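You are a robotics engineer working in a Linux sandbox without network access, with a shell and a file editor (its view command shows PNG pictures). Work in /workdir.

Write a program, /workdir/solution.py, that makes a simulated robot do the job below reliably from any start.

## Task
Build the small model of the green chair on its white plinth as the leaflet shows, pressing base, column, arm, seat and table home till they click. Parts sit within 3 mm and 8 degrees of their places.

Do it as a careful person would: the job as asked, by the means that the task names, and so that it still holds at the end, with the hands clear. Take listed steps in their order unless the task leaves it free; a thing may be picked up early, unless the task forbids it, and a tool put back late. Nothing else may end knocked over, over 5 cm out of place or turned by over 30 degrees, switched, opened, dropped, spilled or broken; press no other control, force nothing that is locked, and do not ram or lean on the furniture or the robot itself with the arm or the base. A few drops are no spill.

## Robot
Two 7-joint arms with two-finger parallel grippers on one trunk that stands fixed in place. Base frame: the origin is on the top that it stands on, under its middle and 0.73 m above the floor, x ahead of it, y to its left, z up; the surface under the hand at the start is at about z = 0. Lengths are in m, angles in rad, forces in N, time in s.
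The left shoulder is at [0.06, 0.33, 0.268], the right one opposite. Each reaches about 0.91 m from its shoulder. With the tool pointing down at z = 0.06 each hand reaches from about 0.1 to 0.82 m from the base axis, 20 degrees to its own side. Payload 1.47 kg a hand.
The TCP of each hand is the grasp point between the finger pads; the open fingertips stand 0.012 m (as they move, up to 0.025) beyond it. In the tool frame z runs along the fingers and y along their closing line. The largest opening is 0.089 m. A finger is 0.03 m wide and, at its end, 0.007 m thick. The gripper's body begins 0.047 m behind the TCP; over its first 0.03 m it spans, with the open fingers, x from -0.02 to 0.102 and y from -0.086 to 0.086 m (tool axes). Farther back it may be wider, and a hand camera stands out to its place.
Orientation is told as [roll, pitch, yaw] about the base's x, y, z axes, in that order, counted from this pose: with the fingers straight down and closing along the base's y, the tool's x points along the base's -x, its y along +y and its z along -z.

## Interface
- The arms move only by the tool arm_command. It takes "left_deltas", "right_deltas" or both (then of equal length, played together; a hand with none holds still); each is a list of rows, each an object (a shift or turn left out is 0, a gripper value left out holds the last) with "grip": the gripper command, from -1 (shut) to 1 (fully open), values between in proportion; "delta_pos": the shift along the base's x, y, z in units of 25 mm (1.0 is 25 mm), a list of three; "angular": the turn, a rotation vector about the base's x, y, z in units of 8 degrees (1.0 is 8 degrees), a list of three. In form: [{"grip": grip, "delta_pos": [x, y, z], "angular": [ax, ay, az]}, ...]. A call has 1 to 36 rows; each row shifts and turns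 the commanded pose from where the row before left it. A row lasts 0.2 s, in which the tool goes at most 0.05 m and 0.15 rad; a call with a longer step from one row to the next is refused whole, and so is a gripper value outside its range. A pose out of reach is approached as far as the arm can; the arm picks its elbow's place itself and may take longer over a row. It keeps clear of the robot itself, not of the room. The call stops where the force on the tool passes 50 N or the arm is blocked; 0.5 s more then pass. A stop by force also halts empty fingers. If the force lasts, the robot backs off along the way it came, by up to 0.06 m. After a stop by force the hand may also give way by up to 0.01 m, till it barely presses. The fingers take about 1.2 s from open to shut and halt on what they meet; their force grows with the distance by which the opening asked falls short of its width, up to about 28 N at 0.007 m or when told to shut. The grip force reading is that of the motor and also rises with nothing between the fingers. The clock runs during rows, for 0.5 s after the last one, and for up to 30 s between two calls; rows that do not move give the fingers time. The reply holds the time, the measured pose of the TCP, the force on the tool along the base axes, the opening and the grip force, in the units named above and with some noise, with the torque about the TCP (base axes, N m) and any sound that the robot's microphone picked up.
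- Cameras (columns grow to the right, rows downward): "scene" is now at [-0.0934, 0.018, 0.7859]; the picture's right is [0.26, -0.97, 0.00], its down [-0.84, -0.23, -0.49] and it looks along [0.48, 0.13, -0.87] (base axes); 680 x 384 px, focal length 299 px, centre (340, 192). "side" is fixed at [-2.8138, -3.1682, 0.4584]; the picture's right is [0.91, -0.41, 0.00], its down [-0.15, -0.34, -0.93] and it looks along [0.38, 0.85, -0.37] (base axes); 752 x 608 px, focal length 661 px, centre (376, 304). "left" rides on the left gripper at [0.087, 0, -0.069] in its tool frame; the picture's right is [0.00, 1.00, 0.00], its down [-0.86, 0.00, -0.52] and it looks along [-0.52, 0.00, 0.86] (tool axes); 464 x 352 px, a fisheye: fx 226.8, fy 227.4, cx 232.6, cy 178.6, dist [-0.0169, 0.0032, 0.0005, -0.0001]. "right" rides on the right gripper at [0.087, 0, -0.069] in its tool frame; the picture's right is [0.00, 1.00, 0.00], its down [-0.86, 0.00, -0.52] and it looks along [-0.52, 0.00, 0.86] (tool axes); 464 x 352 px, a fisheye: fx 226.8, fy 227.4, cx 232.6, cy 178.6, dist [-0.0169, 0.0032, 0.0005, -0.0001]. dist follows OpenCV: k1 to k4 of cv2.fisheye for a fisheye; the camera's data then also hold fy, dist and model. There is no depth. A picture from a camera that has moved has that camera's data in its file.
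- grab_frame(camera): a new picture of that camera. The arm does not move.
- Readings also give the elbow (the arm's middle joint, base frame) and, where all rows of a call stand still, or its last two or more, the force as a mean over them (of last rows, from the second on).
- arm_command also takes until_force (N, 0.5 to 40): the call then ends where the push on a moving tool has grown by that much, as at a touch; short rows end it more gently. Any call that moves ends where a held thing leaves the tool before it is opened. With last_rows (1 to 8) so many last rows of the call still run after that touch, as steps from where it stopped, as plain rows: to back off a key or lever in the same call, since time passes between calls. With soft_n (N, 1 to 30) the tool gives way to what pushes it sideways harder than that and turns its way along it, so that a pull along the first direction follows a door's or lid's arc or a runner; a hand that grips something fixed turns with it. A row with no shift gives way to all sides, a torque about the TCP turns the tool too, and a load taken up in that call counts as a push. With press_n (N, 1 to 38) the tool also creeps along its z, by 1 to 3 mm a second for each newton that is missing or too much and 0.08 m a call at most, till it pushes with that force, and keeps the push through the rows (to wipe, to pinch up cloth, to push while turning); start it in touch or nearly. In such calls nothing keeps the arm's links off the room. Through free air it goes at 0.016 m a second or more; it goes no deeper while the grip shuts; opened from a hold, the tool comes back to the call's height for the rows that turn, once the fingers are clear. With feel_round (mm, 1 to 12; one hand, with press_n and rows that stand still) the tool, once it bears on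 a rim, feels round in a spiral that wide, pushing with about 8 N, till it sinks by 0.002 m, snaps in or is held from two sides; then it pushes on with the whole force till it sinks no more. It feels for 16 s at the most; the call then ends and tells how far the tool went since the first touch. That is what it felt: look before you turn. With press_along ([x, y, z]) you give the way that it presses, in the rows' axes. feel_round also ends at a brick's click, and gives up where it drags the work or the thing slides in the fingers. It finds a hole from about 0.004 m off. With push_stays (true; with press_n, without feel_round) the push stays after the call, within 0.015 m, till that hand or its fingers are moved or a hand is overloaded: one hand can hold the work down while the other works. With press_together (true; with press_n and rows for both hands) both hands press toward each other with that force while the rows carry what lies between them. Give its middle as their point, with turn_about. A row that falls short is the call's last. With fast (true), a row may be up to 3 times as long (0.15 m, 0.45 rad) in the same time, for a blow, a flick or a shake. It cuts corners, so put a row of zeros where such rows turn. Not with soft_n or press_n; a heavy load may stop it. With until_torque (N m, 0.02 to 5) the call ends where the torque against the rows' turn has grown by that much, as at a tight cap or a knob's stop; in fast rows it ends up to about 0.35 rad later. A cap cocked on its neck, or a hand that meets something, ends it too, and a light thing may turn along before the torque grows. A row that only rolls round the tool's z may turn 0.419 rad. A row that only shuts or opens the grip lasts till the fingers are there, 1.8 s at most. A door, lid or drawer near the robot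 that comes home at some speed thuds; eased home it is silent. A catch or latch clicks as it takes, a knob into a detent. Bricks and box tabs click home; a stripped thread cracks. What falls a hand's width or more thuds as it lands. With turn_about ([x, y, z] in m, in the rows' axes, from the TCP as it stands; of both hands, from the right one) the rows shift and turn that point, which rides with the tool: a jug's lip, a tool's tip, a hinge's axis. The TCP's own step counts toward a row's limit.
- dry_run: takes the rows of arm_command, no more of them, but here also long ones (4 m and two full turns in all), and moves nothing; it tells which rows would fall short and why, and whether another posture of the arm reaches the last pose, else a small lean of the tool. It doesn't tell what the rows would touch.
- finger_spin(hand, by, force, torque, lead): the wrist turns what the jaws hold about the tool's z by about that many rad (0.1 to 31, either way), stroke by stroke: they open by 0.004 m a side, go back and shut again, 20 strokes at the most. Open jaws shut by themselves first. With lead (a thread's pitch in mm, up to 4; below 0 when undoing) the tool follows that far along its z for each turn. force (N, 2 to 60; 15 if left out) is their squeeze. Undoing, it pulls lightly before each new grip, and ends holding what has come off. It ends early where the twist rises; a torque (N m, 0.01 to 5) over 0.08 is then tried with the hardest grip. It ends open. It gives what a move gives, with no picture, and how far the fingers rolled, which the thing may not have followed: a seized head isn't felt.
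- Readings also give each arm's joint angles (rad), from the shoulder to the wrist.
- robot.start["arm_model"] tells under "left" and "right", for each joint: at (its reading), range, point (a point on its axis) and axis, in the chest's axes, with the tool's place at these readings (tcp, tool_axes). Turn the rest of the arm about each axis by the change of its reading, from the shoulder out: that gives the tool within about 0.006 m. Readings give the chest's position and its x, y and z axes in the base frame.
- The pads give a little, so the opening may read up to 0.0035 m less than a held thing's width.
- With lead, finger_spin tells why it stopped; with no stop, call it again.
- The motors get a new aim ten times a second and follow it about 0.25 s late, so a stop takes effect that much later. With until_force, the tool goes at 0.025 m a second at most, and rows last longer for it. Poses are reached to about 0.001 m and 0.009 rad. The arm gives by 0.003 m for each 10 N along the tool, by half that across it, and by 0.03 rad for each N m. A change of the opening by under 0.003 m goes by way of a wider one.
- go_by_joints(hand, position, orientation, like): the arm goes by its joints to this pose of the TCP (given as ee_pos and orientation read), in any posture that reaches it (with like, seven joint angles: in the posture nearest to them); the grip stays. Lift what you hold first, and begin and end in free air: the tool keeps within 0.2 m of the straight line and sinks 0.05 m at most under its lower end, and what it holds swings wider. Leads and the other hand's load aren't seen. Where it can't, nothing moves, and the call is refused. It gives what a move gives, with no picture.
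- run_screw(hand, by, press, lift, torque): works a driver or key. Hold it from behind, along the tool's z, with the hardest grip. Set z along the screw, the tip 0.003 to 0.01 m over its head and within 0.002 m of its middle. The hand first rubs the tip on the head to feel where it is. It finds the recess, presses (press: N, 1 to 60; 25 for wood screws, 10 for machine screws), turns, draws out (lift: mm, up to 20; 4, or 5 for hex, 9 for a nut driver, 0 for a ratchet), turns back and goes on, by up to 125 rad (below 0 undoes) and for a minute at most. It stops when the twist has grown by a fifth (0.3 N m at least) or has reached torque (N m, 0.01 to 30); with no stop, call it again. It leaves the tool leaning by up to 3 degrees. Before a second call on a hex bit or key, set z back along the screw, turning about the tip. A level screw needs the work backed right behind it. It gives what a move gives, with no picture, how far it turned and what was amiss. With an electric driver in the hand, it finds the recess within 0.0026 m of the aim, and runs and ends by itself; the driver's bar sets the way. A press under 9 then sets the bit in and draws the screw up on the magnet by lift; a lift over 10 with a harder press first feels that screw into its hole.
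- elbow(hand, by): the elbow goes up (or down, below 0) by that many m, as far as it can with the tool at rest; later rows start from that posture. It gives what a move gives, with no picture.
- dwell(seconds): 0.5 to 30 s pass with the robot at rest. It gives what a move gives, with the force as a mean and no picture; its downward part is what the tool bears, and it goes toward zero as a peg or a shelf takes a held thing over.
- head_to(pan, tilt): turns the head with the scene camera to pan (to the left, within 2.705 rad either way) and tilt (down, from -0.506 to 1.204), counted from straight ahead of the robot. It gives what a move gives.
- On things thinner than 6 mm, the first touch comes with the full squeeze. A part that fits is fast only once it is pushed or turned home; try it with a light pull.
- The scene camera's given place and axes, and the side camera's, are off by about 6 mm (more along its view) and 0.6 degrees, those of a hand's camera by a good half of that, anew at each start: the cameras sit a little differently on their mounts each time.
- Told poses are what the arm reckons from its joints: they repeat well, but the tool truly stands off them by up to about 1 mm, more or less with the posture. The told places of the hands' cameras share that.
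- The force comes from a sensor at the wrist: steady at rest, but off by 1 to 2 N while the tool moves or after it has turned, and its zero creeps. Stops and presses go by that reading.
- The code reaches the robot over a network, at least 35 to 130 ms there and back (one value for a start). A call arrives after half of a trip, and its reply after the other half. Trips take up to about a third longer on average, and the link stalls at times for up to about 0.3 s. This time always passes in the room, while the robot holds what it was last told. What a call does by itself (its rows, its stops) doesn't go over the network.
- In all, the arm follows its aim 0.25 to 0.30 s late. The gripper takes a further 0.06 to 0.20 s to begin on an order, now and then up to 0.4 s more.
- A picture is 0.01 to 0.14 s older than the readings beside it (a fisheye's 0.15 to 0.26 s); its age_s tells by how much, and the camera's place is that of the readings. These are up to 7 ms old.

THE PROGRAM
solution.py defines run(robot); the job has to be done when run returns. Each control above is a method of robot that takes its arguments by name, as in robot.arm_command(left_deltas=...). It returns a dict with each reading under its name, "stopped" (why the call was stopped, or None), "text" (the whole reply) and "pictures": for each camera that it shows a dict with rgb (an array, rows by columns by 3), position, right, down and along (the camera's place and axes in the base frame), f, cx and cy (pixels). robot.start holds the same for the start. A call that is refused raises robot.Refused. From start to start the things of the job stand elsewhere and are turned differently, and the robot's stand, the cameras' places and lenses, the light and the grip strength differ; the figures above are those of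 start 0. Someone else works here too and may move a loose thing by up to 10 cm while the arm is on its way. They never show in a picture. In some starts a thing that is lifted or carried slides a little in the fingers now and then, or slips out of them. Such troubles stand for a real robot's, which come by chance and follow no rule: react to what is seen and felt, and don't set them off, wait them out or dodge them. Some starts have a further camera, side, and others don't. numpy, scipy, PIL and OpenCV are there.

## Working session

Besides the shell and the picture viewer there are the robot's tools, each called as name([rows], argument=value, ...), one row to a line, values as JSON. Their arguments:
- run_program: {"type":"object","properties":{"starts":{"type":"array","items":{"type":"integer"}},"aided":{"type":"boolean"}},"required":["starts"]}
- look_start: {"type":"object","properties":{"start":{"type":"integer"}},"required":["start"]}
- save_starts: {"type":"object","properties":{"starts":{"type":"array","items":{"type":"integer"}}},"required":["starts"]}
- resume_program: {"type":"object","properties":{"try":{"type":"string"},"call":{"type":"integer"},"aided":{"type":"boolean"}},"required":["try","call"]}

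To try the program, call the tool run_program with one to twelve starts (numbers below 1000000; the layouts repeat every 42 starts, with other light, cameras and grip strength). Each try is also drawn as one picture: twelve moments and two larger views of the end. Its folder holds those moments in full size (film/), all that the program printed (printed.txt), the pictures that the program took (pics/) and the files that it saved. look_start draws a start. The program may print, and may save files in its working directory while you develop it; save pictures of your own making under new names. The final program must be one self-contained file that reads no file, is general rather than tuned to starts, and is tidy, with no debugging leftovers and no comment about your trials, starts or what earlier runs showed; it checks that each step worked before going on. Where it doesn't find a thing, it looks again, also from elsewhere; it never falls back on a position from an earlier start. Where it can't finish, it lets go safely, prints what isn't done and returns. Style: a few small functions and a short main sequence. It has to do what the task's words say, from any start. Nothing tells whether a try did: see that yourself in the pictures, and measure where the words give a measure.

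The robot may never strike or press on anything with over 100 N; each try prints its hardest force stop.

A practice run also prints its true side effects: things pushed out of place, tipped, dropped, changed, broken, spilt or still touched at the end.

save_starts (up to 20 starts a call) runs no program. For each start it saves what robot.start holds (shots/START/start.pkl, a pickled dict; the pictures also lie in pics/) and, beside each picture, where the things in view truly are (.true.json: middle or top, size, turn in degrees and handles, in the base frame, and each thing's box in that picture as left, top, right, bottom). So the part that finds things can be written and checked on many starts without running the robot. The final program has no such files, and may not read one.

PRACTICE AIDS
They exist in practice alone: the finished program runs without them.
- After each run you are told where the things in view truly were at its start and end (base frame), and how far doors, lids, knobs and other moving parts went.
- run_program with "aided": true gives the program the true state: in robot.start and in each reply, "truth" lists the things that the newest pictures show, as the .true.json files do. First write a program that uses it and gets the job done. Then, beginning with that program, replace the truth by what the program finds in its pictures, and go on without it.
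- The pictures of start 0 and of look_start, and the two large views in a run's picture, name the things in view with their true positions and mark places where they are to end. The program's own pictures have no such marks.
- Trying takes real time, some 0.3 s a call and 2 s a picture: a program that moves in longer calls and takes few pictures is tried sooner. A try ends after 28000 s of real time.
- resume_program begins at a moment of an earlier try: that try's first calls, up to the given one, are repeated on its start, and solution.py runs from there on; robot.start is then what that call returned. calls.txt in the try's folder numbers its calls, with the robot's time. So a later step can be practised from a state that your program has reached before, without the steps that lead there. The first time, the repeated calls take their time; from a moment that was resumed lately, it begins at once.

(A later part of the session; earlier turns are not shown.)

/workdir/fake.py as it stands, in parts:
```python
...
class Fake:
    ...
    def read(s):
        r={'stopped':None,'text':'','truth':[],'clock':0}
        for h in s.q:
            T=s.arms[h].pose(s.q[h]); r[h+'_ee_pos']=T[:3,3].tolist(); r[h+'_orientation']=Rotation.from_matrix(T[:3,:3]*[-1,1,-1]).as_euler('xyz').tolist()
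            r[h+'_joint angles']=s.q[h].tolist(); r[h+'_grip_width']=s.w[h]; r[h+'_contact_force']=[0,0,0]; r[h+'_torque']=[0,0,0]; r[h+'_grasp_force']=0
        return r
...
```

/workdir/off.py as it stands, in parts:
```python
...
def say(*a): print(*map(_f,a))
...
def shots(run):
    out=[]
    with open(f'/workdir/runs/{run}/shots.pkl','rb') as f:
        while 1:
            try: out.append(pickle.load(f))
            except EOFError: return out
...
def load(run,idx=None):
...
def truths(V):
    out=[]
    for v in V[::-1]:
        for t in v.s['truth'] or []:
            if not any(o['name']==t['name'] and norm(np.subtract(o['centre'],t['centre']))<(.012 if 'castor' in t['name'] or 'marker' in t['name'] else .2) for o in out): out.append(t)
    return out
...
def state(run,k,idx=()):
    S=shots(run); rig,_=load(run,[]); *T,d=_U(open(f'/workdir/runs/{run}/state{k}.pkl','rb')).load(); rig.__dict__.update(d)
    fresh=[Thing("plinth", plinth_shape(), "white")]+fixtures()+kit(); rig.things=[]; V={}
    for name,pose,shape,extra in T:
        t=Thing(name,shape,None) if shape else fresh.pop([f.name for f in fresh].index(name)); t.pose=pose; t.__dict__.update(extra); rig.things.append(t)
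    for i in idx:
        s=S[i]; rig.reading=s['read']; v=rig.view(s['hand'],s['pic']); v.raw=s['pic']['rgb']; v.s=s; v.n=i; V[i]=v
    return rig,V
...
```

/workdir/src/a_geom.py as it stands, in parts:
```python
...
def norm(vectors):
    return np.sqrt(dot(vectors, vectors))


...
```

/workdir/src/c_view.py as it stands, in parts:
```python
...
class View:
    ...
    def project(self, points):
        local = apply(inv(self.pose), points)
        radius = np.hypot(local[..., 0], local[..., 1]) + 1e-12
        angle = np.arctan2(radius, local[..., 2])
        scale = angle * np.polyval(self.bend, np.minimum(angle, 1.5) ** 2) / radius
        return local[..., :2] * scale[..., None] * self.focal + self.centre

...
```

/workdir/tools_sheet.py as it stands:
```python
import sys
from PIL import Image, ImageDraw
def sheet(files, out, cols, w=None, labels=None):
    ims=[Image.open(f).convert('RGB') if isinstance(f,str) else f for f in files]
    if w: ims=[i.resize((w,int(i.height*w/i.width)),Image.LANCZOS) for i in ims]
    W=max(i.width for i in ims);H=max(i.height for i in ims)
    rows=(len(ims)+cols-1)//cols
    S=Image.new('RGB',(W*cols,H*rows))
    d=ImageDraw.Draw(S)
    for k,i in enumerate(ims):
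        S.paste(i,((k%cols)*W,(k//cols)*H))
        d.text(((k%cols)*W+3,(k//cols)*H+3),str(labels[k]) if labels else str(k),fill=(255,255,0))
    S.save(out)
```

```bash
cd /workdir && cat src/h_plan.py src/i_look.py src/j_job.py
```

```text
# ---------------------------------------------------------------- choosing hand and grasp

LIFT = 0.045
# The part's pose, the tool's pose, the arm's posture, and by how much the part is left to drop there.
Station = collections.namedtuple("Station", "cost part tool joints drop")
Move = collections.namedtuple("Move", "cost hand grasp take leave")


def behind(tool, way=0.05):
    return tool @ shift(-Z * way)


def above(pose, way=LIFT):
    return shift(Z * way) @ pose


def turns(pose, count):
    return pose @ np.array([turn(Z * k * 2 * np.pi / count) for k in range(count)])


class Site:
    """The ways in which the hands can take or leave a part at one place, in any of some equal poses."""

    def __init__(self, rooms, part, poses, drops=(0,), costs=0):
        self.rooms, self.part, self.poses, self.drops = rooms, part, poses, drops
        self.station, self.costs = functools.cache(self.best_station), []
        for grasp in part.grasps:
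            tools = poses @ grasp.pose
            lowest = apply(tools, gripper(grasp.width).corners)[..., 2].min(1) + drops[-1]
            self.costs.append(costs + 2 * (1 + tools[:, 2, 2]) + np.where(lowest < 0.5 * MM, np.inf, 0))

    def best_station(self, hand, index):
        room, grasp, options = self.rooms[hand], self.part.grasps[index], []
        opening = grasp.width + SPARE
        for cost, pose in zip(self.costs[index], self.poses):
            for drop in self.drops * bool(np.isfinite(cost)):
                tool = above(pose, drop) @ grasp.pose
                if room.hand_gap(tool, opening) > 0.5 * MM and room.hand_gap(tool, grasp.width) > 0.5 * MM:
                    crowding = norm(ramp(room.thing_gaps(above(tool, 0.005), opening), 0.015, 0) ** 2)
                    options.append(Station(cost + 150 * drop + 0.1 * crowding, pose, tool, None, drop))
                    break
        stations = (station._replace(cost=station.cost + room.strain(joints, room.arm_gap(joints)), joints=joints)
                    for station in sorted(options, key=cheapness) for joints in working_posture(room, station.tool, opening))
        return min(itertools.islice(stations, 5), key=cheapness, default=None)


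def cheapness(option):
    return option.cost


def working_posture(room, tool, opening):
    """A posture for a tool's pose from which it can be both drawn back and lifted, if there is one."""
    ends = behind(tool), above(tool)
    for joints in itertools.islice(room.postures(tool, opening, None), 2):
        if all(room.hand_gap((tool + end) / 2, opening) > 0 and list(room.like(end, opening, joints)) for end in ends):
            return [joints]
    return []


def moves(part, source, goal, firm):
    """Ways to bring a part from one site to another in a single grasp, roughly the best first."""
    costs = np.array([grasp.cost if grasp.firm or not firm else np.inf for grasp in part.grasps])
    costs += RANDOM.random(len(costs)) * 0.3 * part.failures
    least = costs + np.min(source.costs, 1) + np.min(goal.costs, 1)
    for index, hand in itertools.product(np.argsort(least)[:np.isfinite(least).sum()], HANDS):
        if (take := source.station(hand, index)) and (leave := goal.station(hand, index)):
            yield Move(costs[index] + take.cost + leave.cost, hand, part.grasps[index], take, leave)


def best_move(part, source, goal, firm, count=8):
    return min(itertools.islice(moves(part, source, goal, firm), count), key=cheapness, default=None)


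def free_sites(rig, rooms, part):
    """Sites on the bare bench, away from the model and from everything else, where a part could be set down."""
    rests = [part.resting(down) for down in (*part.rests, -part.pose[2, :3]) if part.folds == 1 or down is not None]
    room, points = rooms["left"], thinned(part.shape.points, 8 * MM)
    for margin in np.geomspace(0.07, 0.008, 3000):
        place = RANDOM.uniform((-0.3, -0.38, 0), (0.22, 0.38, 0))
        pose = rig.things[0].pose @ shift(place) @ turn(Z * RANDOM.uniform(-np.pi, np.pi)) @ RANDOM.choice(rests)
        spread = apply(pose, points)
        if (min(room.tree.query(spread, distance_upper_bound=margin)[0].min(), room.wall_gap(spread).min()) > margin
                and rig.model.distance(spread).min() > 0.02):
            yield Site(rooms, part, turns(pose, part.looks), (0, 2 * MM, 4 * MM))


def plan(rig, part, aside=False):
    """The next move for a part and whether it ends in the model; else it leads to a site that allows a better grasp."""
    rooms = {hand: rig.surroundings(hand, [part], other_parked=True) for hand in HANDS}
    astray = np.arange(part.looks) % (part.looks // part.folds) > 0
    source = Site(rooms, part, turns(part.pose, part.looks), costs=1.5 * astray)
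    goal = None if aside else Site(rooms, part, turns(part.target, part.folds), (0,) if part.clicks else tuple(np.arange(5) * 2.2 * MM))
    if goal and (move := best_move(part, source, goal, True)):
        return move, True
    options = []
    for site in itertools.islice(free_sites(rig, rooms, part), 40):
        onward = Move(0, *[None] * 4) if aside else best_move(part, site, goal, True, 2)
        if onward and (move := best_move(part, source, site, False, 2)):
            options.append(move._replace(cost=move.cost + onward.cost))
            if len(options) == 3:
                break
    return min(options, key=cheapness, default=None), False


# ---------------------------------------------------------------- looking

SURE = 0.55


def viewpoints(rig, thing, distance, taken, blinds):
    """Tool poses that show a thing well, from directions unlike those of the views taken so far."""
    middle, points = thing.middle(), apply(thing.pose, probes(thing.shape)[:30])
    azimuth, height = RANDOM.uniform((0, 15 * DEG), (2 * np.pi, 55 * DEG), (70, 2)).T
    ways = np.column_stack([np.cos(azimuth) * np.cos(height), np.sin(azimuth) * np.cos(height), np.sin(height)])
    eyes, worth = middle + ways * distance * RANDOM.uniform(1, 2, (70, 1)), []
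    blinds = [other for other in rig.others(thing) + blinds if other.distance(middle[None]) < distance]
    for eye, way in zip(eyes, ways):
        free = [other.shape.depth(eye, unit(points - eye), other.pose) > norm(points - eye) - 0.004 for other in blinds]
        unlike = min([1] + [norm(np.cross(way, unit(view.eye - middle))) for view in taken])
        worth.append(ramp(np.all(free, 0).mean(), 0.25, 1) ** 2 * unlike / norm(eye - middle))
    return (looking(eyes[k], middle, roll) for k in np.argsort(worth)[::-1] if worth[k] for roll in (0, 0.6, -0.6))


def look(rig, thing, count, distance=0.0, taken=()):
    """Add views of a thing from several sides, taken by a hand that holds nothing."""
    views, distance = list(taken), max(distance, 0.11 + 1.4 * thing.shape.radius)
    blinds = [Thing("hand", gripper(rig.opening(hand)), None, rig.pose(hand)) for hand in rig.loads]
    hands = sorted(set(HANDS) - set(rig.loads), key=lambda hand: abs(norm(rig.arms[hand].points[0] - thing.middle()) - 0.55))
    for _ in range(count):
        for hand in hands:
            if rig.travel(hand, viewpoints(rig, thing, distance, views, blinds)):
                views.append(rig.picture(hand))
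                break
    return views


def scan(rig, middle):
    """Views of the whole bench, from high above and from all sides."""
    views, phase = [], RANDOM.uniform(180, 220)
    for hand, sides in (("right", (-0.3, -0.1)), ("left", (0.08, 0.26))):
        home = rig.arms[hand].points[0] + (0.3, 0, 0.1)
        for k in range(10):
            target = middle + (-0.11, sides[k % 2], 0)
            eye = target + turn(Z * (phase + 36 * k) * DEG)[:3, 0] * (0.22, 0.12, 0.28)[k % 3] + 0.36 * Z
            if rig.travel(hand, (looking(eye + (home - eye) * pull, target, roll)
                                 for pull in (0, 0.2, 0.4, 0.6) for roll in (0, 0.6, -0.6))):
                views.append(rig.picture(hand))
        rig.park(hand)
    return views


def bench_box(rig, top):
    return np.array([0.04, rig.things[0].pose[1, 3] - 0.45, -CELL]), np.r_[rig.walls[:2, 3], top]


def survey(rig):
    """Find the walls, the plinth, the fixtures and the parts. Till then the hands stay high and near their start."""
    views = [rig.view(hand, rig.robot.start["pictures"][hand]) for hand in HANDS]
    ceiling, leftmost = [0, 0, 1, -0.18], max(rig.arms["left"].points[0, 1] + 0.15, rig.pose("left")[1, 3] + 0.09)
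    rig.walls = np.array([[-1, 0, 0, 0.64], [0, -1, 0, leftmost], ceiling])
    rig.park("right", "left")
    views += [rig.picture(hand) for hand in HANDS]
    rig.walls[1] = find_walls(views)[1]
    plinth = Thing("plinth", plinth_shape(), "white")
    views += scan(rig, find_fixture(plinth, views, (0.1, -0.5), rig.walls[:2, 3], [])[0][:3, 3])
    for camera in rig.cameras.values():
        calibrate(camera, views)
    rig.walls = find_walls(views)
    plinth.pose = find_fixture(plinth, views, (0.1, -0.5), rig.walls[:, 3], [])[0]
    plinth.pose = fit(plinth, plinth.pose, views, reaches=(4, 3, 2, 2), doubt=LEVEL)
    rig.things.append(plinth)
    low, high = bench_box(rig, 0)
    for thing in fixtures():
        thing.pose, score = find_fixture(thing, views, low, high - 0.03 * X, rig.things)
        log(thing.name, score, thing.pose)
        rig.things.append(thing)
    rig.things += kit()
    find_parts(rig, views)
    rig.things.append(Thing("unseen", Shape([box((200, 750), (-300, -20), (0, 190))], spacing=15), None, shift(Y * low[1])))
    rig.model = Thing("model", Shape([box((-215, 125), (-120, 120), (0, 240))]), None, plinth.pose)
    log("plinth", plinth.pose, rig.walls[:, 3])
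    plinth.pose = fit(plinth, plinth.pose, look(rig, plinth, 4), rig.others(plinth), (3, 2, 2), LEVEL)
    log("plinth", plinth.pose)


def named(rig, name):
    return next(thing for thing in rig.things if thing.name == name)


def loose_parts(rig):
    return [thing for thing in rig.things if isinstance(thing, Part) and not thing.built]


def find_parts(rig, views):
    """Find all loose parts anew, the large ones first."""
    parts = loose_parts(rig)
    for part in parts:
        part.pose = None
    for large in (True, False):
        low, high = bench_box(rig, 0.154 if large else 0.104)
        if not large and not any(thing.name == "clutter" for thing in rig.things):
            rig.things += find_clutter(views, low - 0.12 * Y, high - 0.05, rig.others())
        search = Search(views, low, high, rig.others(), rig.walls)
        for part in parts:
            if (part.name in ("seat", "table", "star base")) == large:
                part.pose, part.sure = search.find(part)
                if part.pose is not None:
                    search.exclude(part, 0.005)
                    search.known.append(part)


def search_round(rig, part, views, reach):
    middle, reach = part.middle(), part.shape.radius + reach
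    low, high = np.r_[middle[:2] - reach, -CELL], middle + (reach, reach, part.shape.radius + 0.03)
    pose, part.sure = Search(views, low, high, rig.others(part), rig.walls).find(part)
    part.pose = pose if part.sure > 0.6 * SURE else part.pose
    return part.sure > SURE


def locate(rig, part):
    """Measure from close by how a part lies. If it is not there, look round about, and then over the whole bench."""
    for wider in (0, 1, 2):
        if wider == 2 or part.pose is None:
            find_parts(rig, scan(rig, rig.things[0].pose[:3, 3]))
        elif wider == 1:
            search_round(rig, part, look(rig, part, 5, 0.3), 0.15)
        if part.pose is not None and search_round(rig, part, views := look(rig, part, 3), 0.02):
            return views
    raise Failed(f"the {part.name} is nowhere to be seen")


# ---------------------------------------------------------------- taking and placing

def approach(rig, hand, pose, start):
    """Go the last stretch to a pose, slowly at its end; tells whether the hand met something."""
    near = pose + (start - pose) * min(1, 0.012 / norm((start - pose)[:3, 3]))
    return rig.slide(hand, near, 0.005, until_force=5) or rig.slide(hand, pose, 0.0015, until_force=4)


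def release(rig, hand):
    rig.loads.pop(hand, None)
    rig.grip(hand, rig.opening(hand) + SPARE)
    rig.slide(hand, behind(rig.aim[hand]), until_force=10)


def take(rig, part, move):
    hand, grasp, tool = move.hand, move.grasp, move.take.tool
    rig.park(*HANDS)
    rig.grip(hand, grasp.width + SPARE)
    if not rig.travel(hand, [behind(tool)], move.take.joints):
        raise Failed(f"there is no way to the {part.name}")
    still_there = agreement(part, part.pose, [rig.picture(hand)], rig.others(part))
    log("pregrasp", still_there, vs_truth(rig, part))
    if still_there < 0.3:
        raise Failed(f"the {part.name} has moved")
    if approach(rig, hand, tool, behind(tool)) and norm((rig.pose(hand) - tool)[:3, 3]) > 2 * MM:
        log("met at", inv(tool) @ rig.pose(hand))
        rig.slide(hand, behind(tool))
        raise Failed(f"something is in the way to the {part.name}")
    if grasp.propped:
        rig.nudge(hand, -Z * 0.005, 0.5 * MM, until_force=1.5)
    width = rig.grip(hand, 0)
    log("width", width, grasp.width)
    if not 0.6 * grasp.width < width < grasp.width + 1.5 * MM:
        release(rig, hand)
        raise Failed(f"the fingers did not close on the {part.name} as they should")
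    rig.loads[hand] = part, inv(move.take.part) @ rig.aim[hand]
    if rig.nudge(hand, Z * LIFT, until_force=12):
        release(rig, hand)
        raise Failed(f"the {part.name} does not come free")


def measure_grasp(rig, hand):
    """See with both cameras how the part lies in the fingers."""
    views = look(rig, rig.loads[hand][0], 2, taken=[rig.picture(hand)])
    part, grasp = rig.loads[hand]
    tool, others = rig.aim[hand], rig.others(part)
    part.pose = fit(part, tool @ inv(grasp), views, others, (12, 8, 5, 3, 2, 2), (0.003, 0.5 * MM, 0.0015, 0.02, 0.1, 0.01), tool[:3, :3])
    log("in hand", agreement(part, tool @ inv(grasp), views, others), agreement(part, part.pose, views, others), grasp @ inv(tool) @ part.pose)
    log("   vs truth", vs_truth(rig, part), "parent", *[(fit(p, p.pose, views, rig.others(p), (3, 2), (MM, 1e-6)) - p.pose)[:3, 3] / MM for p in [part.parent] if p])
    rig.loads[hand] = part, inv(part.pose) @ tool
    return rig.loads[hand][1]


def press_home(rig, hand, part, tool, drop):
    """Press a part down, harder each time, feeling for its hole while it stands high; tells whether it is home."""
    def height():
        return (rig.pose(hand) - tool)[2, 3] - drop

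    def home():
        return rig.clicks > 0 if part.clicks else height() < 2.5 * MM

    for force in (3, 5, 8) if part.clicks else (2,):
        if not home():
            feel = {"feel_round": 4} if height() > 2.5 * MM else {}
            rig.call("arm_command", **{hand + "_deltas": [{}] * 8}, press_n=force, press_along=[0, 0, -1], **feel)
            rig.aim[hand] = rig.pose(hand)
            log("pressed", force, feel, (rig.pose(hand) - tool)[:3, 3] / MM, rig.force(hand), rig.reading["stopped"])
    return home()


def leave(rig, part, move, final):
    hand, station, depth = move.hand, move.leave, part.depth * final
    if not rig.travel(hand, [above(station.tool)], station.joints):
        raise Failed(f"there is no way to carry the {part.name}")
    for _ in range(3):
        tool, rig.clicks = station.part @ measure_grasp(rig, hand), 0
        if not rig.slide(hand, above(tool, max(depth, station.drop) + 0.004), 0.005, until_force=5):
            rig.slide(hand, above(tool, -1.5 * MM), MM, until_force=3)
        log("lowered", (rig.pose(hand) - tool)[:3, 3] / MM, rig.force(hand))
        if not final or press_home(rig, hand, part, tool, station.drop):
            return release(rig, hand)
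        rig.nudge(hand, Z * (above(tool) - rig.aim[hand])[2, 3])
    raise Failed(f"the {part.name} does not go into its place")


def put_back(rig, move):
    """Lower what the hand still holds where it came from, or else straight down, and let it go."""
    if move.hand in rig.loads:
        rig.park(OTHER[move.hand])
        rig.travel(move.hand, [above(move.take.tool)], move.take.joints)
        rig.nudge(move.hand, -Z * rig.loads[move.hand][0].points()[:, 2].min(), 0.003, until_force=3)
        release(rig, move.hand)


def sits(part):
    """Whether a part is within 3 mm and 8 degrees of its place."""
    angle = norm(rotvec(inv(part.pose) @ turns(part.target, part.looks if part.looks < ROUND else 180))).min()
    log("sits?", part.name, (part.pose - part.target)[:3, 3] / MM, angle / DEG)
    return norm((part.pose - part.target)[:3, 3]) < 3 * MM and angle < 8 * DEG


def check(rig, part, hand):
    views, others = look(rig, part, 2, taken=[rig.picture(hand)]), rig.others(part)
    part.pose = fit(part, part.pose, views, others, doubt=(0.004, 0.02))
    part.sure = agreement(part, part.pose, views, others)
    log("check", part.sure, vs_truth(rig, part))
    return sits(part) and part.sure > 0.3


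def carry(rig, part, aside=False):
    """Find a part and bring it into the model, or a step nearer to that, or out of the way."""
    rig.park(*HANDS)
    locate(rig, part)
    if not aside and not part.clicks and sits(part):
        part.built = True
        return
    move, final = plan(rig, part, aside)
    if move is None:
        raise Failed(f"no hand can grasp the {part.name} as needed")
    log("move", part.name, final, move.cost, move.hand, "take", move.take.cost, lean(move.take.tool), "leave", move.leave.cost, lean(move.leave.tool), move.leave.drop, move.grasp.pose, move.leave.part)
    try:
        take(rig, part, move)
        leave(rig, part, move, final)
    finally:
        put_back(rig, move)
    part.pose = move.leave.part
    part.built = final and check(rig, part, move.hand)


def build_in(rig, name, parent, place):
    """One step of the leaflet."""
    target = rig.things[0].pose.copy()
    target[:3, 3] = apply(named(rig, parent).pose, np.multiply([place], MM))
    for attempt in range(8):
        part = max((part for part in loose_parts(rig) if part.name == name),
                   key=lambda part: part.sure - 0.2 * part.failures + (part.pose is not None and distance(part.pose, target) < 0.03))
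        part.target, part.parent = target, named(rig, parent)
        try:
            for other in loose_parts(rig):
                if other.pose is not None and other is not part and rig.things[0].distance(other.points() * (X + Y)).min() < MM:
                    carry(rig, other, aside=True)
            carry(rig, part)
        except Failed as reason:
            log("FAILED", reason)
            part.failures += 1
            if attempt >= MAXFAIL or rig.bumps > 3:
                raise
        if part.built:
            return
    raise Failed(f"the {name} does not sit in its place")


def run(robot):
    rig, steps = Rig(robot), list(STEPS)
    try:
        survey(rig)
        while steps:
            build_in(rig, *steps[0])
            steps.pop(0)
    except Failed as reason:
        print(f"Stopped, as {reason}. Not built in:", ", ".join(step[0] for step in steps))
    rig.park(*HANDS)
```

```bash
cd /workdir && cat dev.py off.py; cat fake.py truth.py
```

```text
# ---------------------------------------------------------------- development aids (stripped from the final file)
import pickle, time, os
cv2.setNumThreads(1)
_T0=time.time(); _LOG=open('log.txt','w'); _SHOTS=open('shots.pkl','wb'); _N=[0,0]
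def _f(x):
    if isinstance(x,np.ndarray) and x.shape==(4,4): return '<%s %s>'%(np.round(x[:3,3]*1e3,1).tolist(),np.round(rotvec(x)/DEG,1).tolist())
    if isinstance(x,np.ndarray): return str(np.round(x,3).tolist())
    if isinstance(x,(float,np.floating)): return '%.4g'%x
    return str(x)
def log(*a): print('[%4.0f c%d p%d]'%(time.time()-_T0,*_N),*map(_f,a),file=_LOG,flush=True)
_call,_view=Rig.call,Rig.view
def _dcall(s,control,**k):
    q0=s.joints(k['hand']) if control=='go_by_joints' else None
    _N[0]+=1; r=_call(s,control,**k)
    if q0 is not None and abs(s.joints(k['hand'])-k['like']).max()>.4: log('POSTURE OFF',k['hand'],q0,np.array(k['like']),s.joints(k['hand']))
    if r and 'until_force' not in k and 'press_n' not in k: log('STOPPED',control,r)
    if s.reading.get('heard'): log('heard',s.reading['heard'])
    return r
def _dview(s,hand,picture):
    pickle.dump(dict(hand=hand,pic=picture,truth=_TR[0],read={k:v for k,v in s.reading.items() if k not in('pictures','truth')}),_SHOTS); _SHOTS.flush()
    v=_view(s,hand,picture); v.n=_N[1]; _N[1]+=1; s.truth=_TR[0] or []; return v
Rig.call,Rig.view=_dcall,_dview
_TR=[None]
class _Proxy:
    def __init__(s,r): s.r=r
    def __getattr__(s,k): return getattr(s.r,k)
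    def grab_frame(s,camera):
        r=s.r.grab_frame(camera=camera); _N[0]+=1; _TR[0]=r.get('truth'); return r
_build,_survey=build_in,survey
def _state(rig): return dict(things=rig.things,cameras=rig.cameras,walls=rig.walls,parked=rig.parked,model=rig.model)
class _P(pickle.Pickler):
    def persistent_id(s,o): return o.__name__ if isinstance(o,type) and globals().get(o.__name__) is o and o.__name__ in('Thing','Part','Shape','Camera','Grasp','View') else None
class _U(pickle.Unpickler):
    def persistent_load(s,n): return globals()[n]
_STEP=[0]
def build_in(rig,*a):
    k=_STEP[0]; _STEP[0]+=1
    if RESUME and k<RESUME[1]: return
    if k>=UNTIL: raise Failed('dev stop')
    log('=== STEP',k,a[0],'cpu',time.process_time()); _P(open(f'state{k}.pkl','wb')).dump([(t.name,t.pose,t.shape if t.tone is None else None,{x:getattr(t,x) for x in('sure','built','target') if hasattr(t,x)}) for t in rig.things]+[{x:y for x,y in _state(rig).items() if x!='things'}])
    return _build(rig,*a)
def restore(rig,run,k):
    *T,d=_U(open(f'/workdir/runs/{run}/state{k}.pkl','rb')).load(); rig.__dict__.update(d)
    fresh=[Thing("plinth", plinth_shape(), "white")]+fixtures()+kit(); rig.things=[]
    for name,pose,shape,extra in T:
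        t=Thing(name,shape,None) if shape else fresh.pop([f.name for f in fresh].index(name)); t.pose=pose; t.__dict__.update(extra); rig.things.append(t)
def survey(rig):
    if not RESUME: return _survey(rig)
    restore(rig,*RESUME)
if RESUME:
    def _init(s,robot,_i=Rig.__init__):
        st=robot.start; s0=pickle.load(open('/workdir/shots/0/start.pkl','rb'))
        if 'left_ee_pos' not in st: st.update(robot.dwell(seconds=.5))
        st['pictures']=s0['pictures']; st.setdefault('arm_model',s0['arm_model']); st.setdefault('chest position',s0['chest position']); _i(s,robot)
    Rig.__init__=_init
_run=run
def run(robot):
    try: _run(_Proxy(robot))
    except Exception:
        import traceback; log(traceback.format_exc()); print(traceback.format_exc()[-600:])
    log('END cpu',time.process_time())
def lean(T): return '%d°'%round(np.arccos(np.clip(-T[2,2],-1,1))/DEG)
def vs_truth(rig,part):
    c=[t for t in rig.truth if t['name'].endswith(part.name)]
    if not c: return '-'
    c=min(c,key=lambda c:norm(c['centre']-part.middle())); P=min(turns(part.pose,part.folds),key=lambda P:norm(c['centre']-part.middle(P)))
    return '%s t%d/%d'%(np.round((part.middle(P)-c['centre'])*1e3,1).tolist(),np.arccos(np.clip(P[2,2],-1,1))/DEG,c.get('tilt',0))
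MAXFAIL=1
import pickle, numpy as np, cv2, sys, time, types, glob, os
from PIL import Image
from tools_sheet import sheet
def _f(x):
    if isinstance(x,np.ndarray) and x.shape==(4,4): return '<%s %s>'%(np.round(x[:3,3]*1e3,1).tolist(),np.round(rotvec(x)/DEG,1).tolist())
    if isinstance(x,np.ndarray): return str(np.round(x,3).tolist())
    if isinstance(x,(float,np.floating)): return '%.4g'%x
    return str(x)
VERBOSE=[0]
def log(*a):
    if VERBOSE[0]: print(*map(_f,a))
def say(*a): print(*map(_f,a))
for f in sorted(glob.glob('/workdir/src/*.py')): exec(compile(open(f).read(),f,'exec'))
np.set_printoptions(precision=2,suppress=True,linewidth=200)
def shots(run):
    out=[]
    with open(f'/workdir/runs/{run}/shots.pkl','rb') as f:
        while 1:
            try: out.append(pickle.load(f))
            except EOFError: return out
def pin_y(run):
    i=int(run.split('start')[1])%42
    return .104+{25:50,9:400,**{k:100 for k in (2,3,6,13,22,34,37)},**{k:200 for k in (30,31,41)}}.get(i,0)/1e3
def load(run,idx=None):
    S=shots(run); r0=dict(S[0]['read']); r0.setdefault('arm_model',pickle.load(open('/workdir/shots/0/start.pkl','rb'))['arm_model'])
    r0['pictures']={s['hand']:s['pic'] for s in S[:2]}
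    rig=Rig(types.SimpleNamespace(start=r0)); V=[]
    for i,s in enumerate(S):
        if idx is not None and i not in idx: continue
        rig.reading=s['read']; v=rig.view(s['hand'],s['pic']); v.raw=s['pic']['rgb']; v.s=s; v.n=i; V.append(v)
    if os.path.exists(f'/workdir/tmp/{run}.mount'):
        for h,m in pickle.load(open(f'/workdir/tmp/{run}.mount','rb')).items(): rig.cameras[h].mount=m
    return rig,V
def truths(V):
    out=[]
    for v in V[::-1]:
        for t in v.s['truth'] or []:
            if not any(o['name']==t['name'] and norm(np.subtract(o['centre'],t['centre']))<(.012 if 'castor' in t['name'] or 'marker' in t['name'] else .2) for o in out): out.append(t)
    return out
def overlay(v,thing,pose,size=300,others=(),zoom=1.15):
    p,o,e,c=outline_errors(thing,pose,v,2,others); uv=v.project(apply(pose,thing.shape.corners))
    m=(uv.min(0)+uv.max(0))/2; k=size/(np.ptp(uv,axis=0).max()*zoom+8)
    im=cv2.warpAffine(v.raw,np.array([[k,0,size/2-k*m[0]],[0,k,size/2-k*m[1]]]),(size,size),flags=cv2.INTER_CUBIC)
    im=(255*(im/max(np.percentile(im,99),1)).clip(0,1)**.75).astype(np.uint8)
    for q,ee,cc in zip((v.project(p)-m)*k+size/2,e,c): cv2.circle(im,q.round().astype(int),1,(0,255,0) if abs(ee)<1 and cc>.4 else (255,0,0),-1)
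    return Image.fromarray(im)
SURVEYS=[os.path.basename(p) for p in sorted(glob.glob('/workdir/runs/02[45]_*'))]
class _U(pickle.Unpickler):
    def persistent_load(s,n): return globals()[n]
def state(run,k,idx=()):
    S=shots(run); rig,_=load(run,[]); *T,d=_U(open(f'/workdir/runs/{run}/state{k}.pkl','rb')).load(); rig.__dict__.update(d)
    fresh=[Thing("plinth", plinth_shape(), "white")]+fixtures()+kit(); rig.things=[]; V={}
    for name,pose,shape,extra in T:
        t=Thing(name,shape,None) if shape else fresh.pop([f.name for f in fresh].index(name)); t.pose=pose; t.__dict__.update(extra); rig.things.append(t)
    for i in idx:
        s=S[i]; rig.reading=s['read']; v=rig.view(s['hand'],s['pic']); v.raw=s['pic']['rgb']; v.s=s; v.n=i; V[i]=v
    return rig,V
def P(x,y,z,*r): return shift(np.array([x,y,z])*MM)@turn(np.array(r or (0,0,0))*DEG)
import os, pickle, numpy as np, importlib, sys
from scipy.spatial.transform import Rotation
class Fake:
    class Refused(Exception): pass
    def __init__(s,S,start=0,joints=None):
        s.S=S; import truth; os.chdir('/workdir'); s.truth=truth.things(start); os.chdir('tmp'); s.start=pickle.load(open(f'/workdir/shots/{start}/start.pkl','rb'))
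        ch=np.array(s.start['chest position'])
        s.arms={h:S.Arm(s.start['arm_model'][h],ch) for h in S.HANDS}
        s.q={h:np.array(s.start[h+'_joint angles']) for h in S.HANDS}; s.w={h:.0889 for h in S.HANDS}
        if joints: s.q.update({h:np.array(q) for h,q in joints.items()}); s.start.update(s.read())
    def read(s):
        r={'stopped':None,'text':'','truth':[],'clock':0}
        for h in s.q:
            T=s.arms[h].pose(s.q[h]); r[h+'_ee_pos']=T[:3,3].tolist(); r[h+'_orientation']=Rotation.from_matrix(T[:3,:3]*[-1,1,-1]).as_euler('xyz').tolist()
            r[h+'_joint angles']=s.q[h].tolist(); r[h+'_grip_width']=s.w[h]; r[h+'_contact_force']=[0,0,0]; r[h+'_torque']=[0,0,0]; r[h+'_grasp_force']=0
        return r
    def go_by_joints(s,hand,position,orientation,like): s.q[hand]=np.array(like); return s.read()
    def dwell(s,seconds): return s.read()
    def grab_frame(s,camera): return {'pictures':{camera:s.start['pictures'].get(camera)},'truth':s.truth}
    def arm_command(s,**k):
        S=s.S
        for h in s.q:
            for row in k.get(h+'_deltas',[]):
                if 'grip' in row: s.w[h]=max((row['grip']+1)/2*.089,.008)
                if 'delta_pos' in row:
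                    T=s.arms[h].pose(s.q[h]); p=T[:3,3]+np.array(row['delta_pos'])*.025; T=S.turn(np.array(row.get('angular',[0,0,0]))*8*S.DEG)@T; T[:3,3]=p
                    Q=s.arms[h].postures(T,0.0)
                    if not len(Q): print('FAKE unreachable'); continue
                    s.q[h]=Q[np.argmin(S.norm(Q-s.q[h]))]
        return s.read()
if __name__=='__main__':
    import solution as S, os
    os.chdir('tmp'); J=eval(sys.argv[2]) if len(sys.argv)>2 else None
    S.run(Fake(S,int(sys.argv[1]),J))
import json,glob
def things(i):
    out={}
    for f in glob.glob(f'shots/{i}/pics/000_*.true.json'):
        for t in json.load(open(f))['things']:
            out[(t['name'],tuple(t['centre']) if 'centre' in t else None)]=t
    return list(out.values())
```

```bash
cd /workdir && cat > tmp/t1.py <<'E'
import sys; sys.path.insert(0,'/workdir')
from off import *
rig,V=state('035_start0',4,[26,27,28,29,48,49,50])
ims=[]
for i,v in V.items():
    uv=v.project(np.array([[.2795,.2245,.009]]))[0]
    k=4; im=cv2.warpAffine(v.raw,np.array([[k,0,200-k*uv[0]],[0,k,200-k*uv[1]]]),(400,400),flags=cv2.INTER_CUBIC)
    ims.append(Image.fromarray(im))
ims.append(Image.fromarray(V[29].raw).resize((400,303)))
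sheet(ims,'tmp/a.png',4)
for t in rig.things: say(t.name,t.pose,getattr(t,'sure',''))
for t in truths([V[26],V[27],V[28]]): print(t['name'],np.array(t['centre'])*1e3,t.get('tilt'))
E
python tmp/t1.py | head -60
```

```text
Traceback (most recent call last):
  File "/workdir/tmp/t1.py", line 3, in <module>
    rig,V=state('035_start0',4,[26,27,28,29,48,49,50])
          ~~~~~^^^^^^^^^^^^^^^^^^^^^^^^^^^^^^^^^^^^^^^
  File "/workdir/off.py", line 51, in state
    S=shots(run); rig,_=load(run,[]); *T,d=_U(open(f'/workdir/runs/{run}/state{k}.pkl','rb')).load(); rig.__dict__.update(d)
                        ~~~~^^^^^^^^
  File "/workdir/off.py", line 27, in load
    rig=Rig(types.SimpleNamespace(start=r0)); V=[]
  File "/workdir/src/g_robot.py", line 12, in __init__
    self.cameras = {hand: Camera(robot.start["pictures"][hand]) for hand in HANDS}
                                 ~~~~~~~~~~~~~~~~~~~~~~~^^^^^^
KeyError: 'right'
```

View /workdir/tmp/a.png

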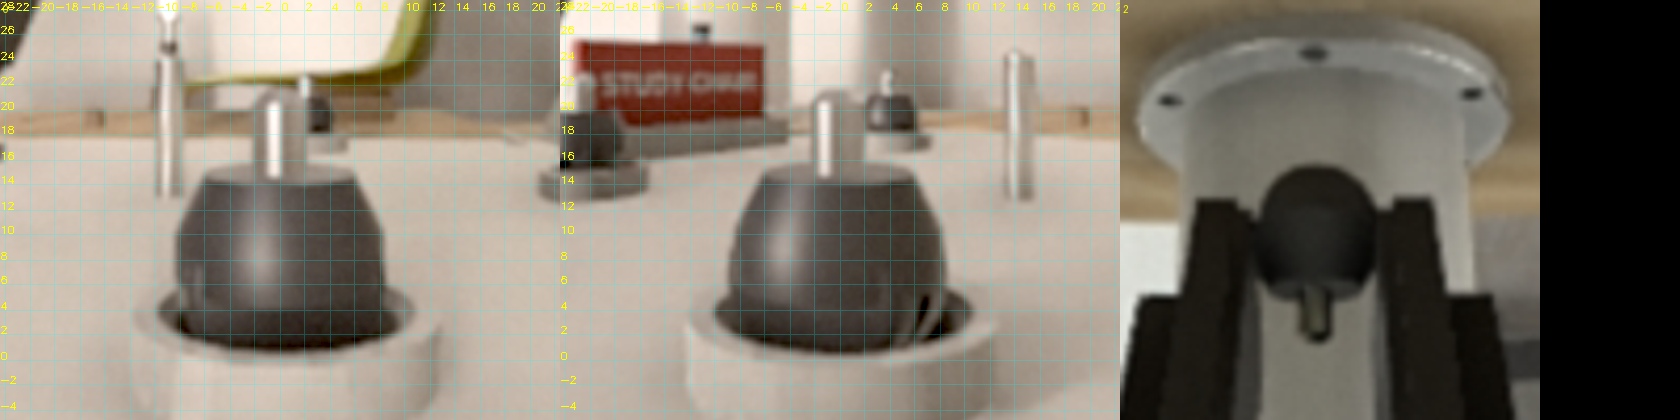

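```bash
cd /workdir && python - <<'E'
s=open('off.py').read()
s=s.replace("r0['pictures']={s['hand']:s['pic'] for s in S[:2]}","r0['pictures']={**pickle.load(open('/workdir/shots/0/start.pkl','rb'))['pictures'],**({s['hand']:s['pic'] for s in S[:2]} if S[0]['hand']!=S[1]['hand'] else {})}")
open('off.py','w').write(s)
E
python tmp/t1.py | head -60
```

```text
plinth <[410.2, 103.7, -0.0] [0.0, -0.0, -0.0]> 
leaflet <[528.0, 101.9, 0.0] [0.0, 0.0, 0.0]> 
parts board <[378.0, 369.9, 0.0] [0.0, 0.0, 0.0]> 
table rest <[278.0, -162.1, 0.0] [0.0, 0.0, 1.0]> 
strip <[242.0, 105.9, 0.0] [0.0, 0.0, 0.0]> 
seat <[438.9, 362.2, 17.4] [0.1, -0.0, -0.3]> 0.9361
table <[325.4, -161.9, 20.2] [-0.1, -0.6, -0.1]> 0.7962
star base <[431.4, -162.7, -0.8] [-0.1, -0.1, -3.3]> 0.8653
sign <[310.2, 103.7, 14.9] [0.0, 0.1, 0.6]> 0.8988
tablet <[276.1, -86.5, 12.0] [-0.0, 0.0, 0.5]> 0.9617
bottle <[222.8, 178.8, 10.1] [-3.4, 9.5, 1.0]> 0.7808
swing arm <[110.6, 143.2, -0.5] [2.9, 0.6, 153.0]> 0.492
column <[339.2, 443.3, 12.0] [-0.0, -0.0, -0.1]> 0.7336
castor <[279.6, 225.2, -0.0] [0.0, 0.0, -0.1]> 0.9436
castor <[344.9, 151.4, 15.7] [-0.0, 0.0, 30.0]> 0.4761
castor <[488.5, 104.7, 15.0] [-0.1, -0.0, -60.0]> 0.3983
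castor <[434.1, 180.1, 15.6] [-0.1, -0.1, 134.9]> 0.4345
castor <[239.9, 105.5, 12.0] [-0.0, -0.0, 0.1]> 0.902
clutter <[0.0, 0.0, 0.0] [0.0, 0.0, 0.0]> 
clutter <[0.0, 0.0, 0.0] [0.0, 0.0, 0.0]> 
clutter <[0.0, 0.0, 0.0] [0.0, 0.0, 0.0]> 
clutter <[0.0, 0.0, 0.0] [0.0, 0.0, 0.0]> 
unseen <[-0.0, -346.1, -0.0] [0.0, 0.0, 0.0]> 
model castor [434. 180.  27.] 0
model castor [279. 225.  11.] 0
model castor [488. 104.  27.] 0
model castor [239. 105.  24.] 4
model castor [345. 151.  27.] 0
model tablet [276. -86.  30.] 0
model bottle [224. 179.  35.] 0
model sign [310. 104.  31.] 0
model star base [ 439. -164.   22.] 0
model column [340. 443.  51.] 0
model swing arm [128. 104.  43.] 2
model seat [445. 361.  77.] 0
model table [ 272. -216.   27.] 0
castor strip [239. 104.   7.] 0
model parts board [377. 372.  14.] 0
leaflet [635. 104. 133.] 0
```

View /workdir/tmp/a.png

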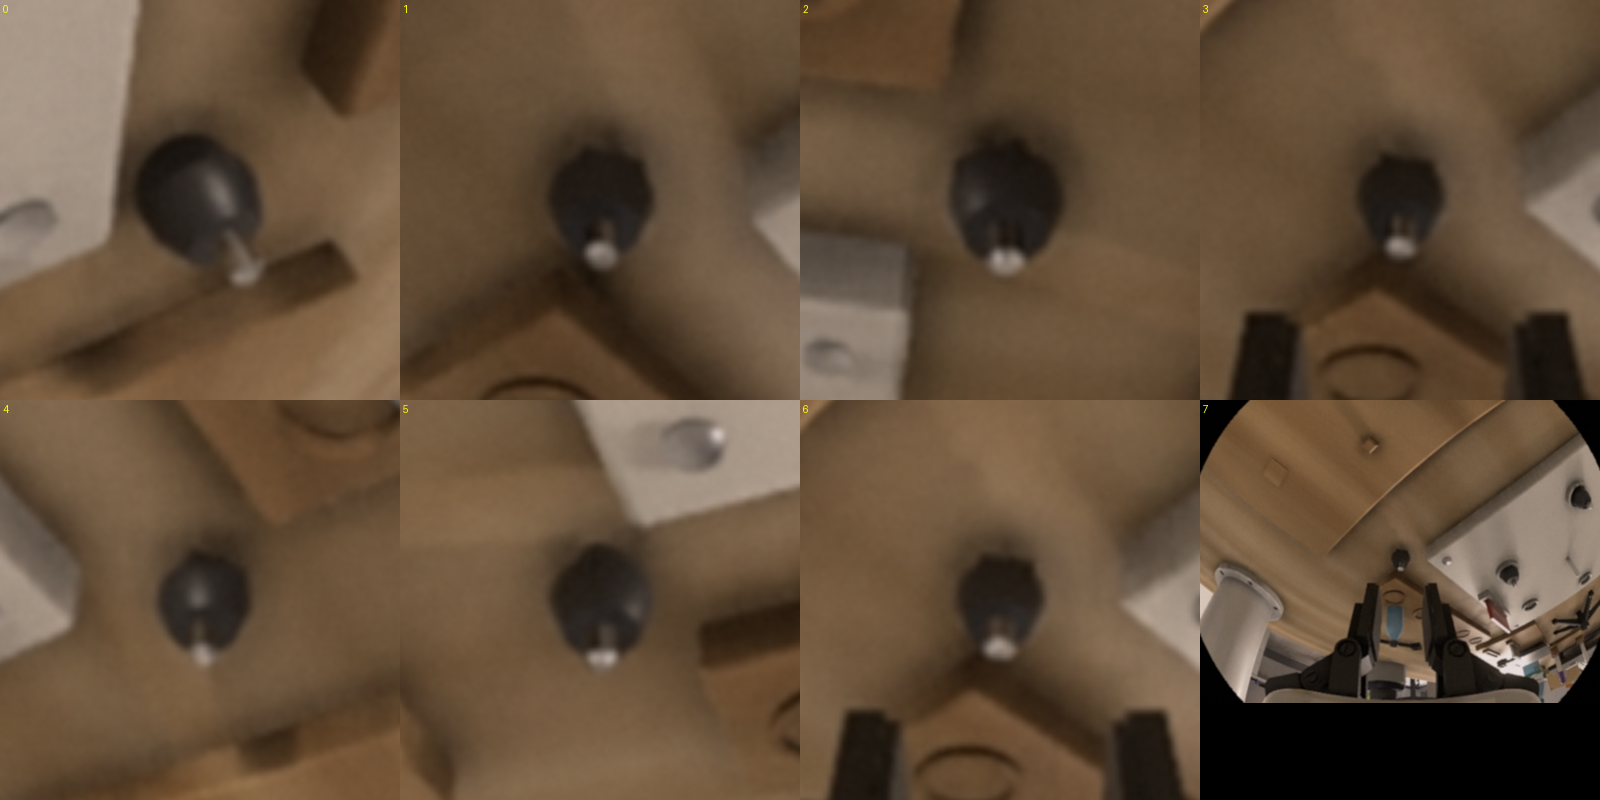

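```bash
cd /workdir && ls runs/035_start0 | head -20; sed -n '290,299p;404,412p' runs/035_start0/calls.txt | cut -c1-330
```

```text
calls.txt
film
film.png
log.txt
pics
printed.txt
shots.pkl
solution.py
state1.pkl
state2.pkl
state3.pkl
state4.pkl
state5.pkl
290 498.3 s go_by_joints
291 499.3 s dwell
292 499.4 s grab_frame
293 502.5 s arm_command
294 505.1 s arm_command
295 506.5 s arm_command
296 508.1 s go_by_joints
297 510.3 s go_by_joints
298 512.8 s arm_command
299 515.5 s go_by_joints
404 705.1 s dwell
405 705.2 s grab_frame
406 708.2 s arm_command
407 710.6 s arm_command
408 712.0 s arm_command
409 713.7 s go_by_joints
410 716.0 s go_by_joints
411 718.5 s arm_command
412 720.3 s go_by_joints
```

```bash
cd /workdir && cat > tmp/t1.py <<'E'
import sys; sys.path.insert(0,'/workdir')
from off import *
S=shots('035_start0'); last=None
for i,s in enumerate(S):
    for t in s['truth'] or []:
        if 'star' in t['name'] and (last is None or norm(np.subtract(t['centre'],last))>.002): last=t['centre']; print(i,last,t.get('turn'),s['hand'],s['read'][s['hand']+'_ee_pos'])
rig,V=state('035_start0',4,[30,31,32,33])
ims=[]
for i,v in V.items():
    uv=v.project(np.array([[.2395,.1055,.021]]))[0]
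    k=5; im=cv2.warpAffine(v.raw,np.array([[k,0,200-k*uv[0]],[0,k,200-k*uv[1]]]),(400,400),flags=cv2.INTER_CUBIC)
    ims.append(Image.fromarray(im))
sheet(ims,'tmp/a.png',4)
E
python tmp/t1.py | head -60; grep "marks" runs/035_start0/log.txt | head -20
```

```text
0 [0.439, -0.164, 0.022] None left [0.1573, -0.085, 0.0633]
37 [0.462, -0.219, 0.022] None right [0.5412, -0.2637, 0.0702]
[ 164 c15 p3]   marks 0.2512 0.01076 90
[ 240 c60 p11]   marks 0.1709 0.03235 90
[ 315 c116 p21]   marks 0.3169 0.07816 90
[ 373 c159 p29]   marks 0.457 0.1446 90
[ 403 c184 p33]   marks 0.1329 0.2065 129
[ 486 c224 p40]   marks 0.337 0.1043 90
[ 548 c272 p50]   marks 0.5702 0.05236 90
[ 575 c301 p54]   marks 0.2984 0.1056 90
```

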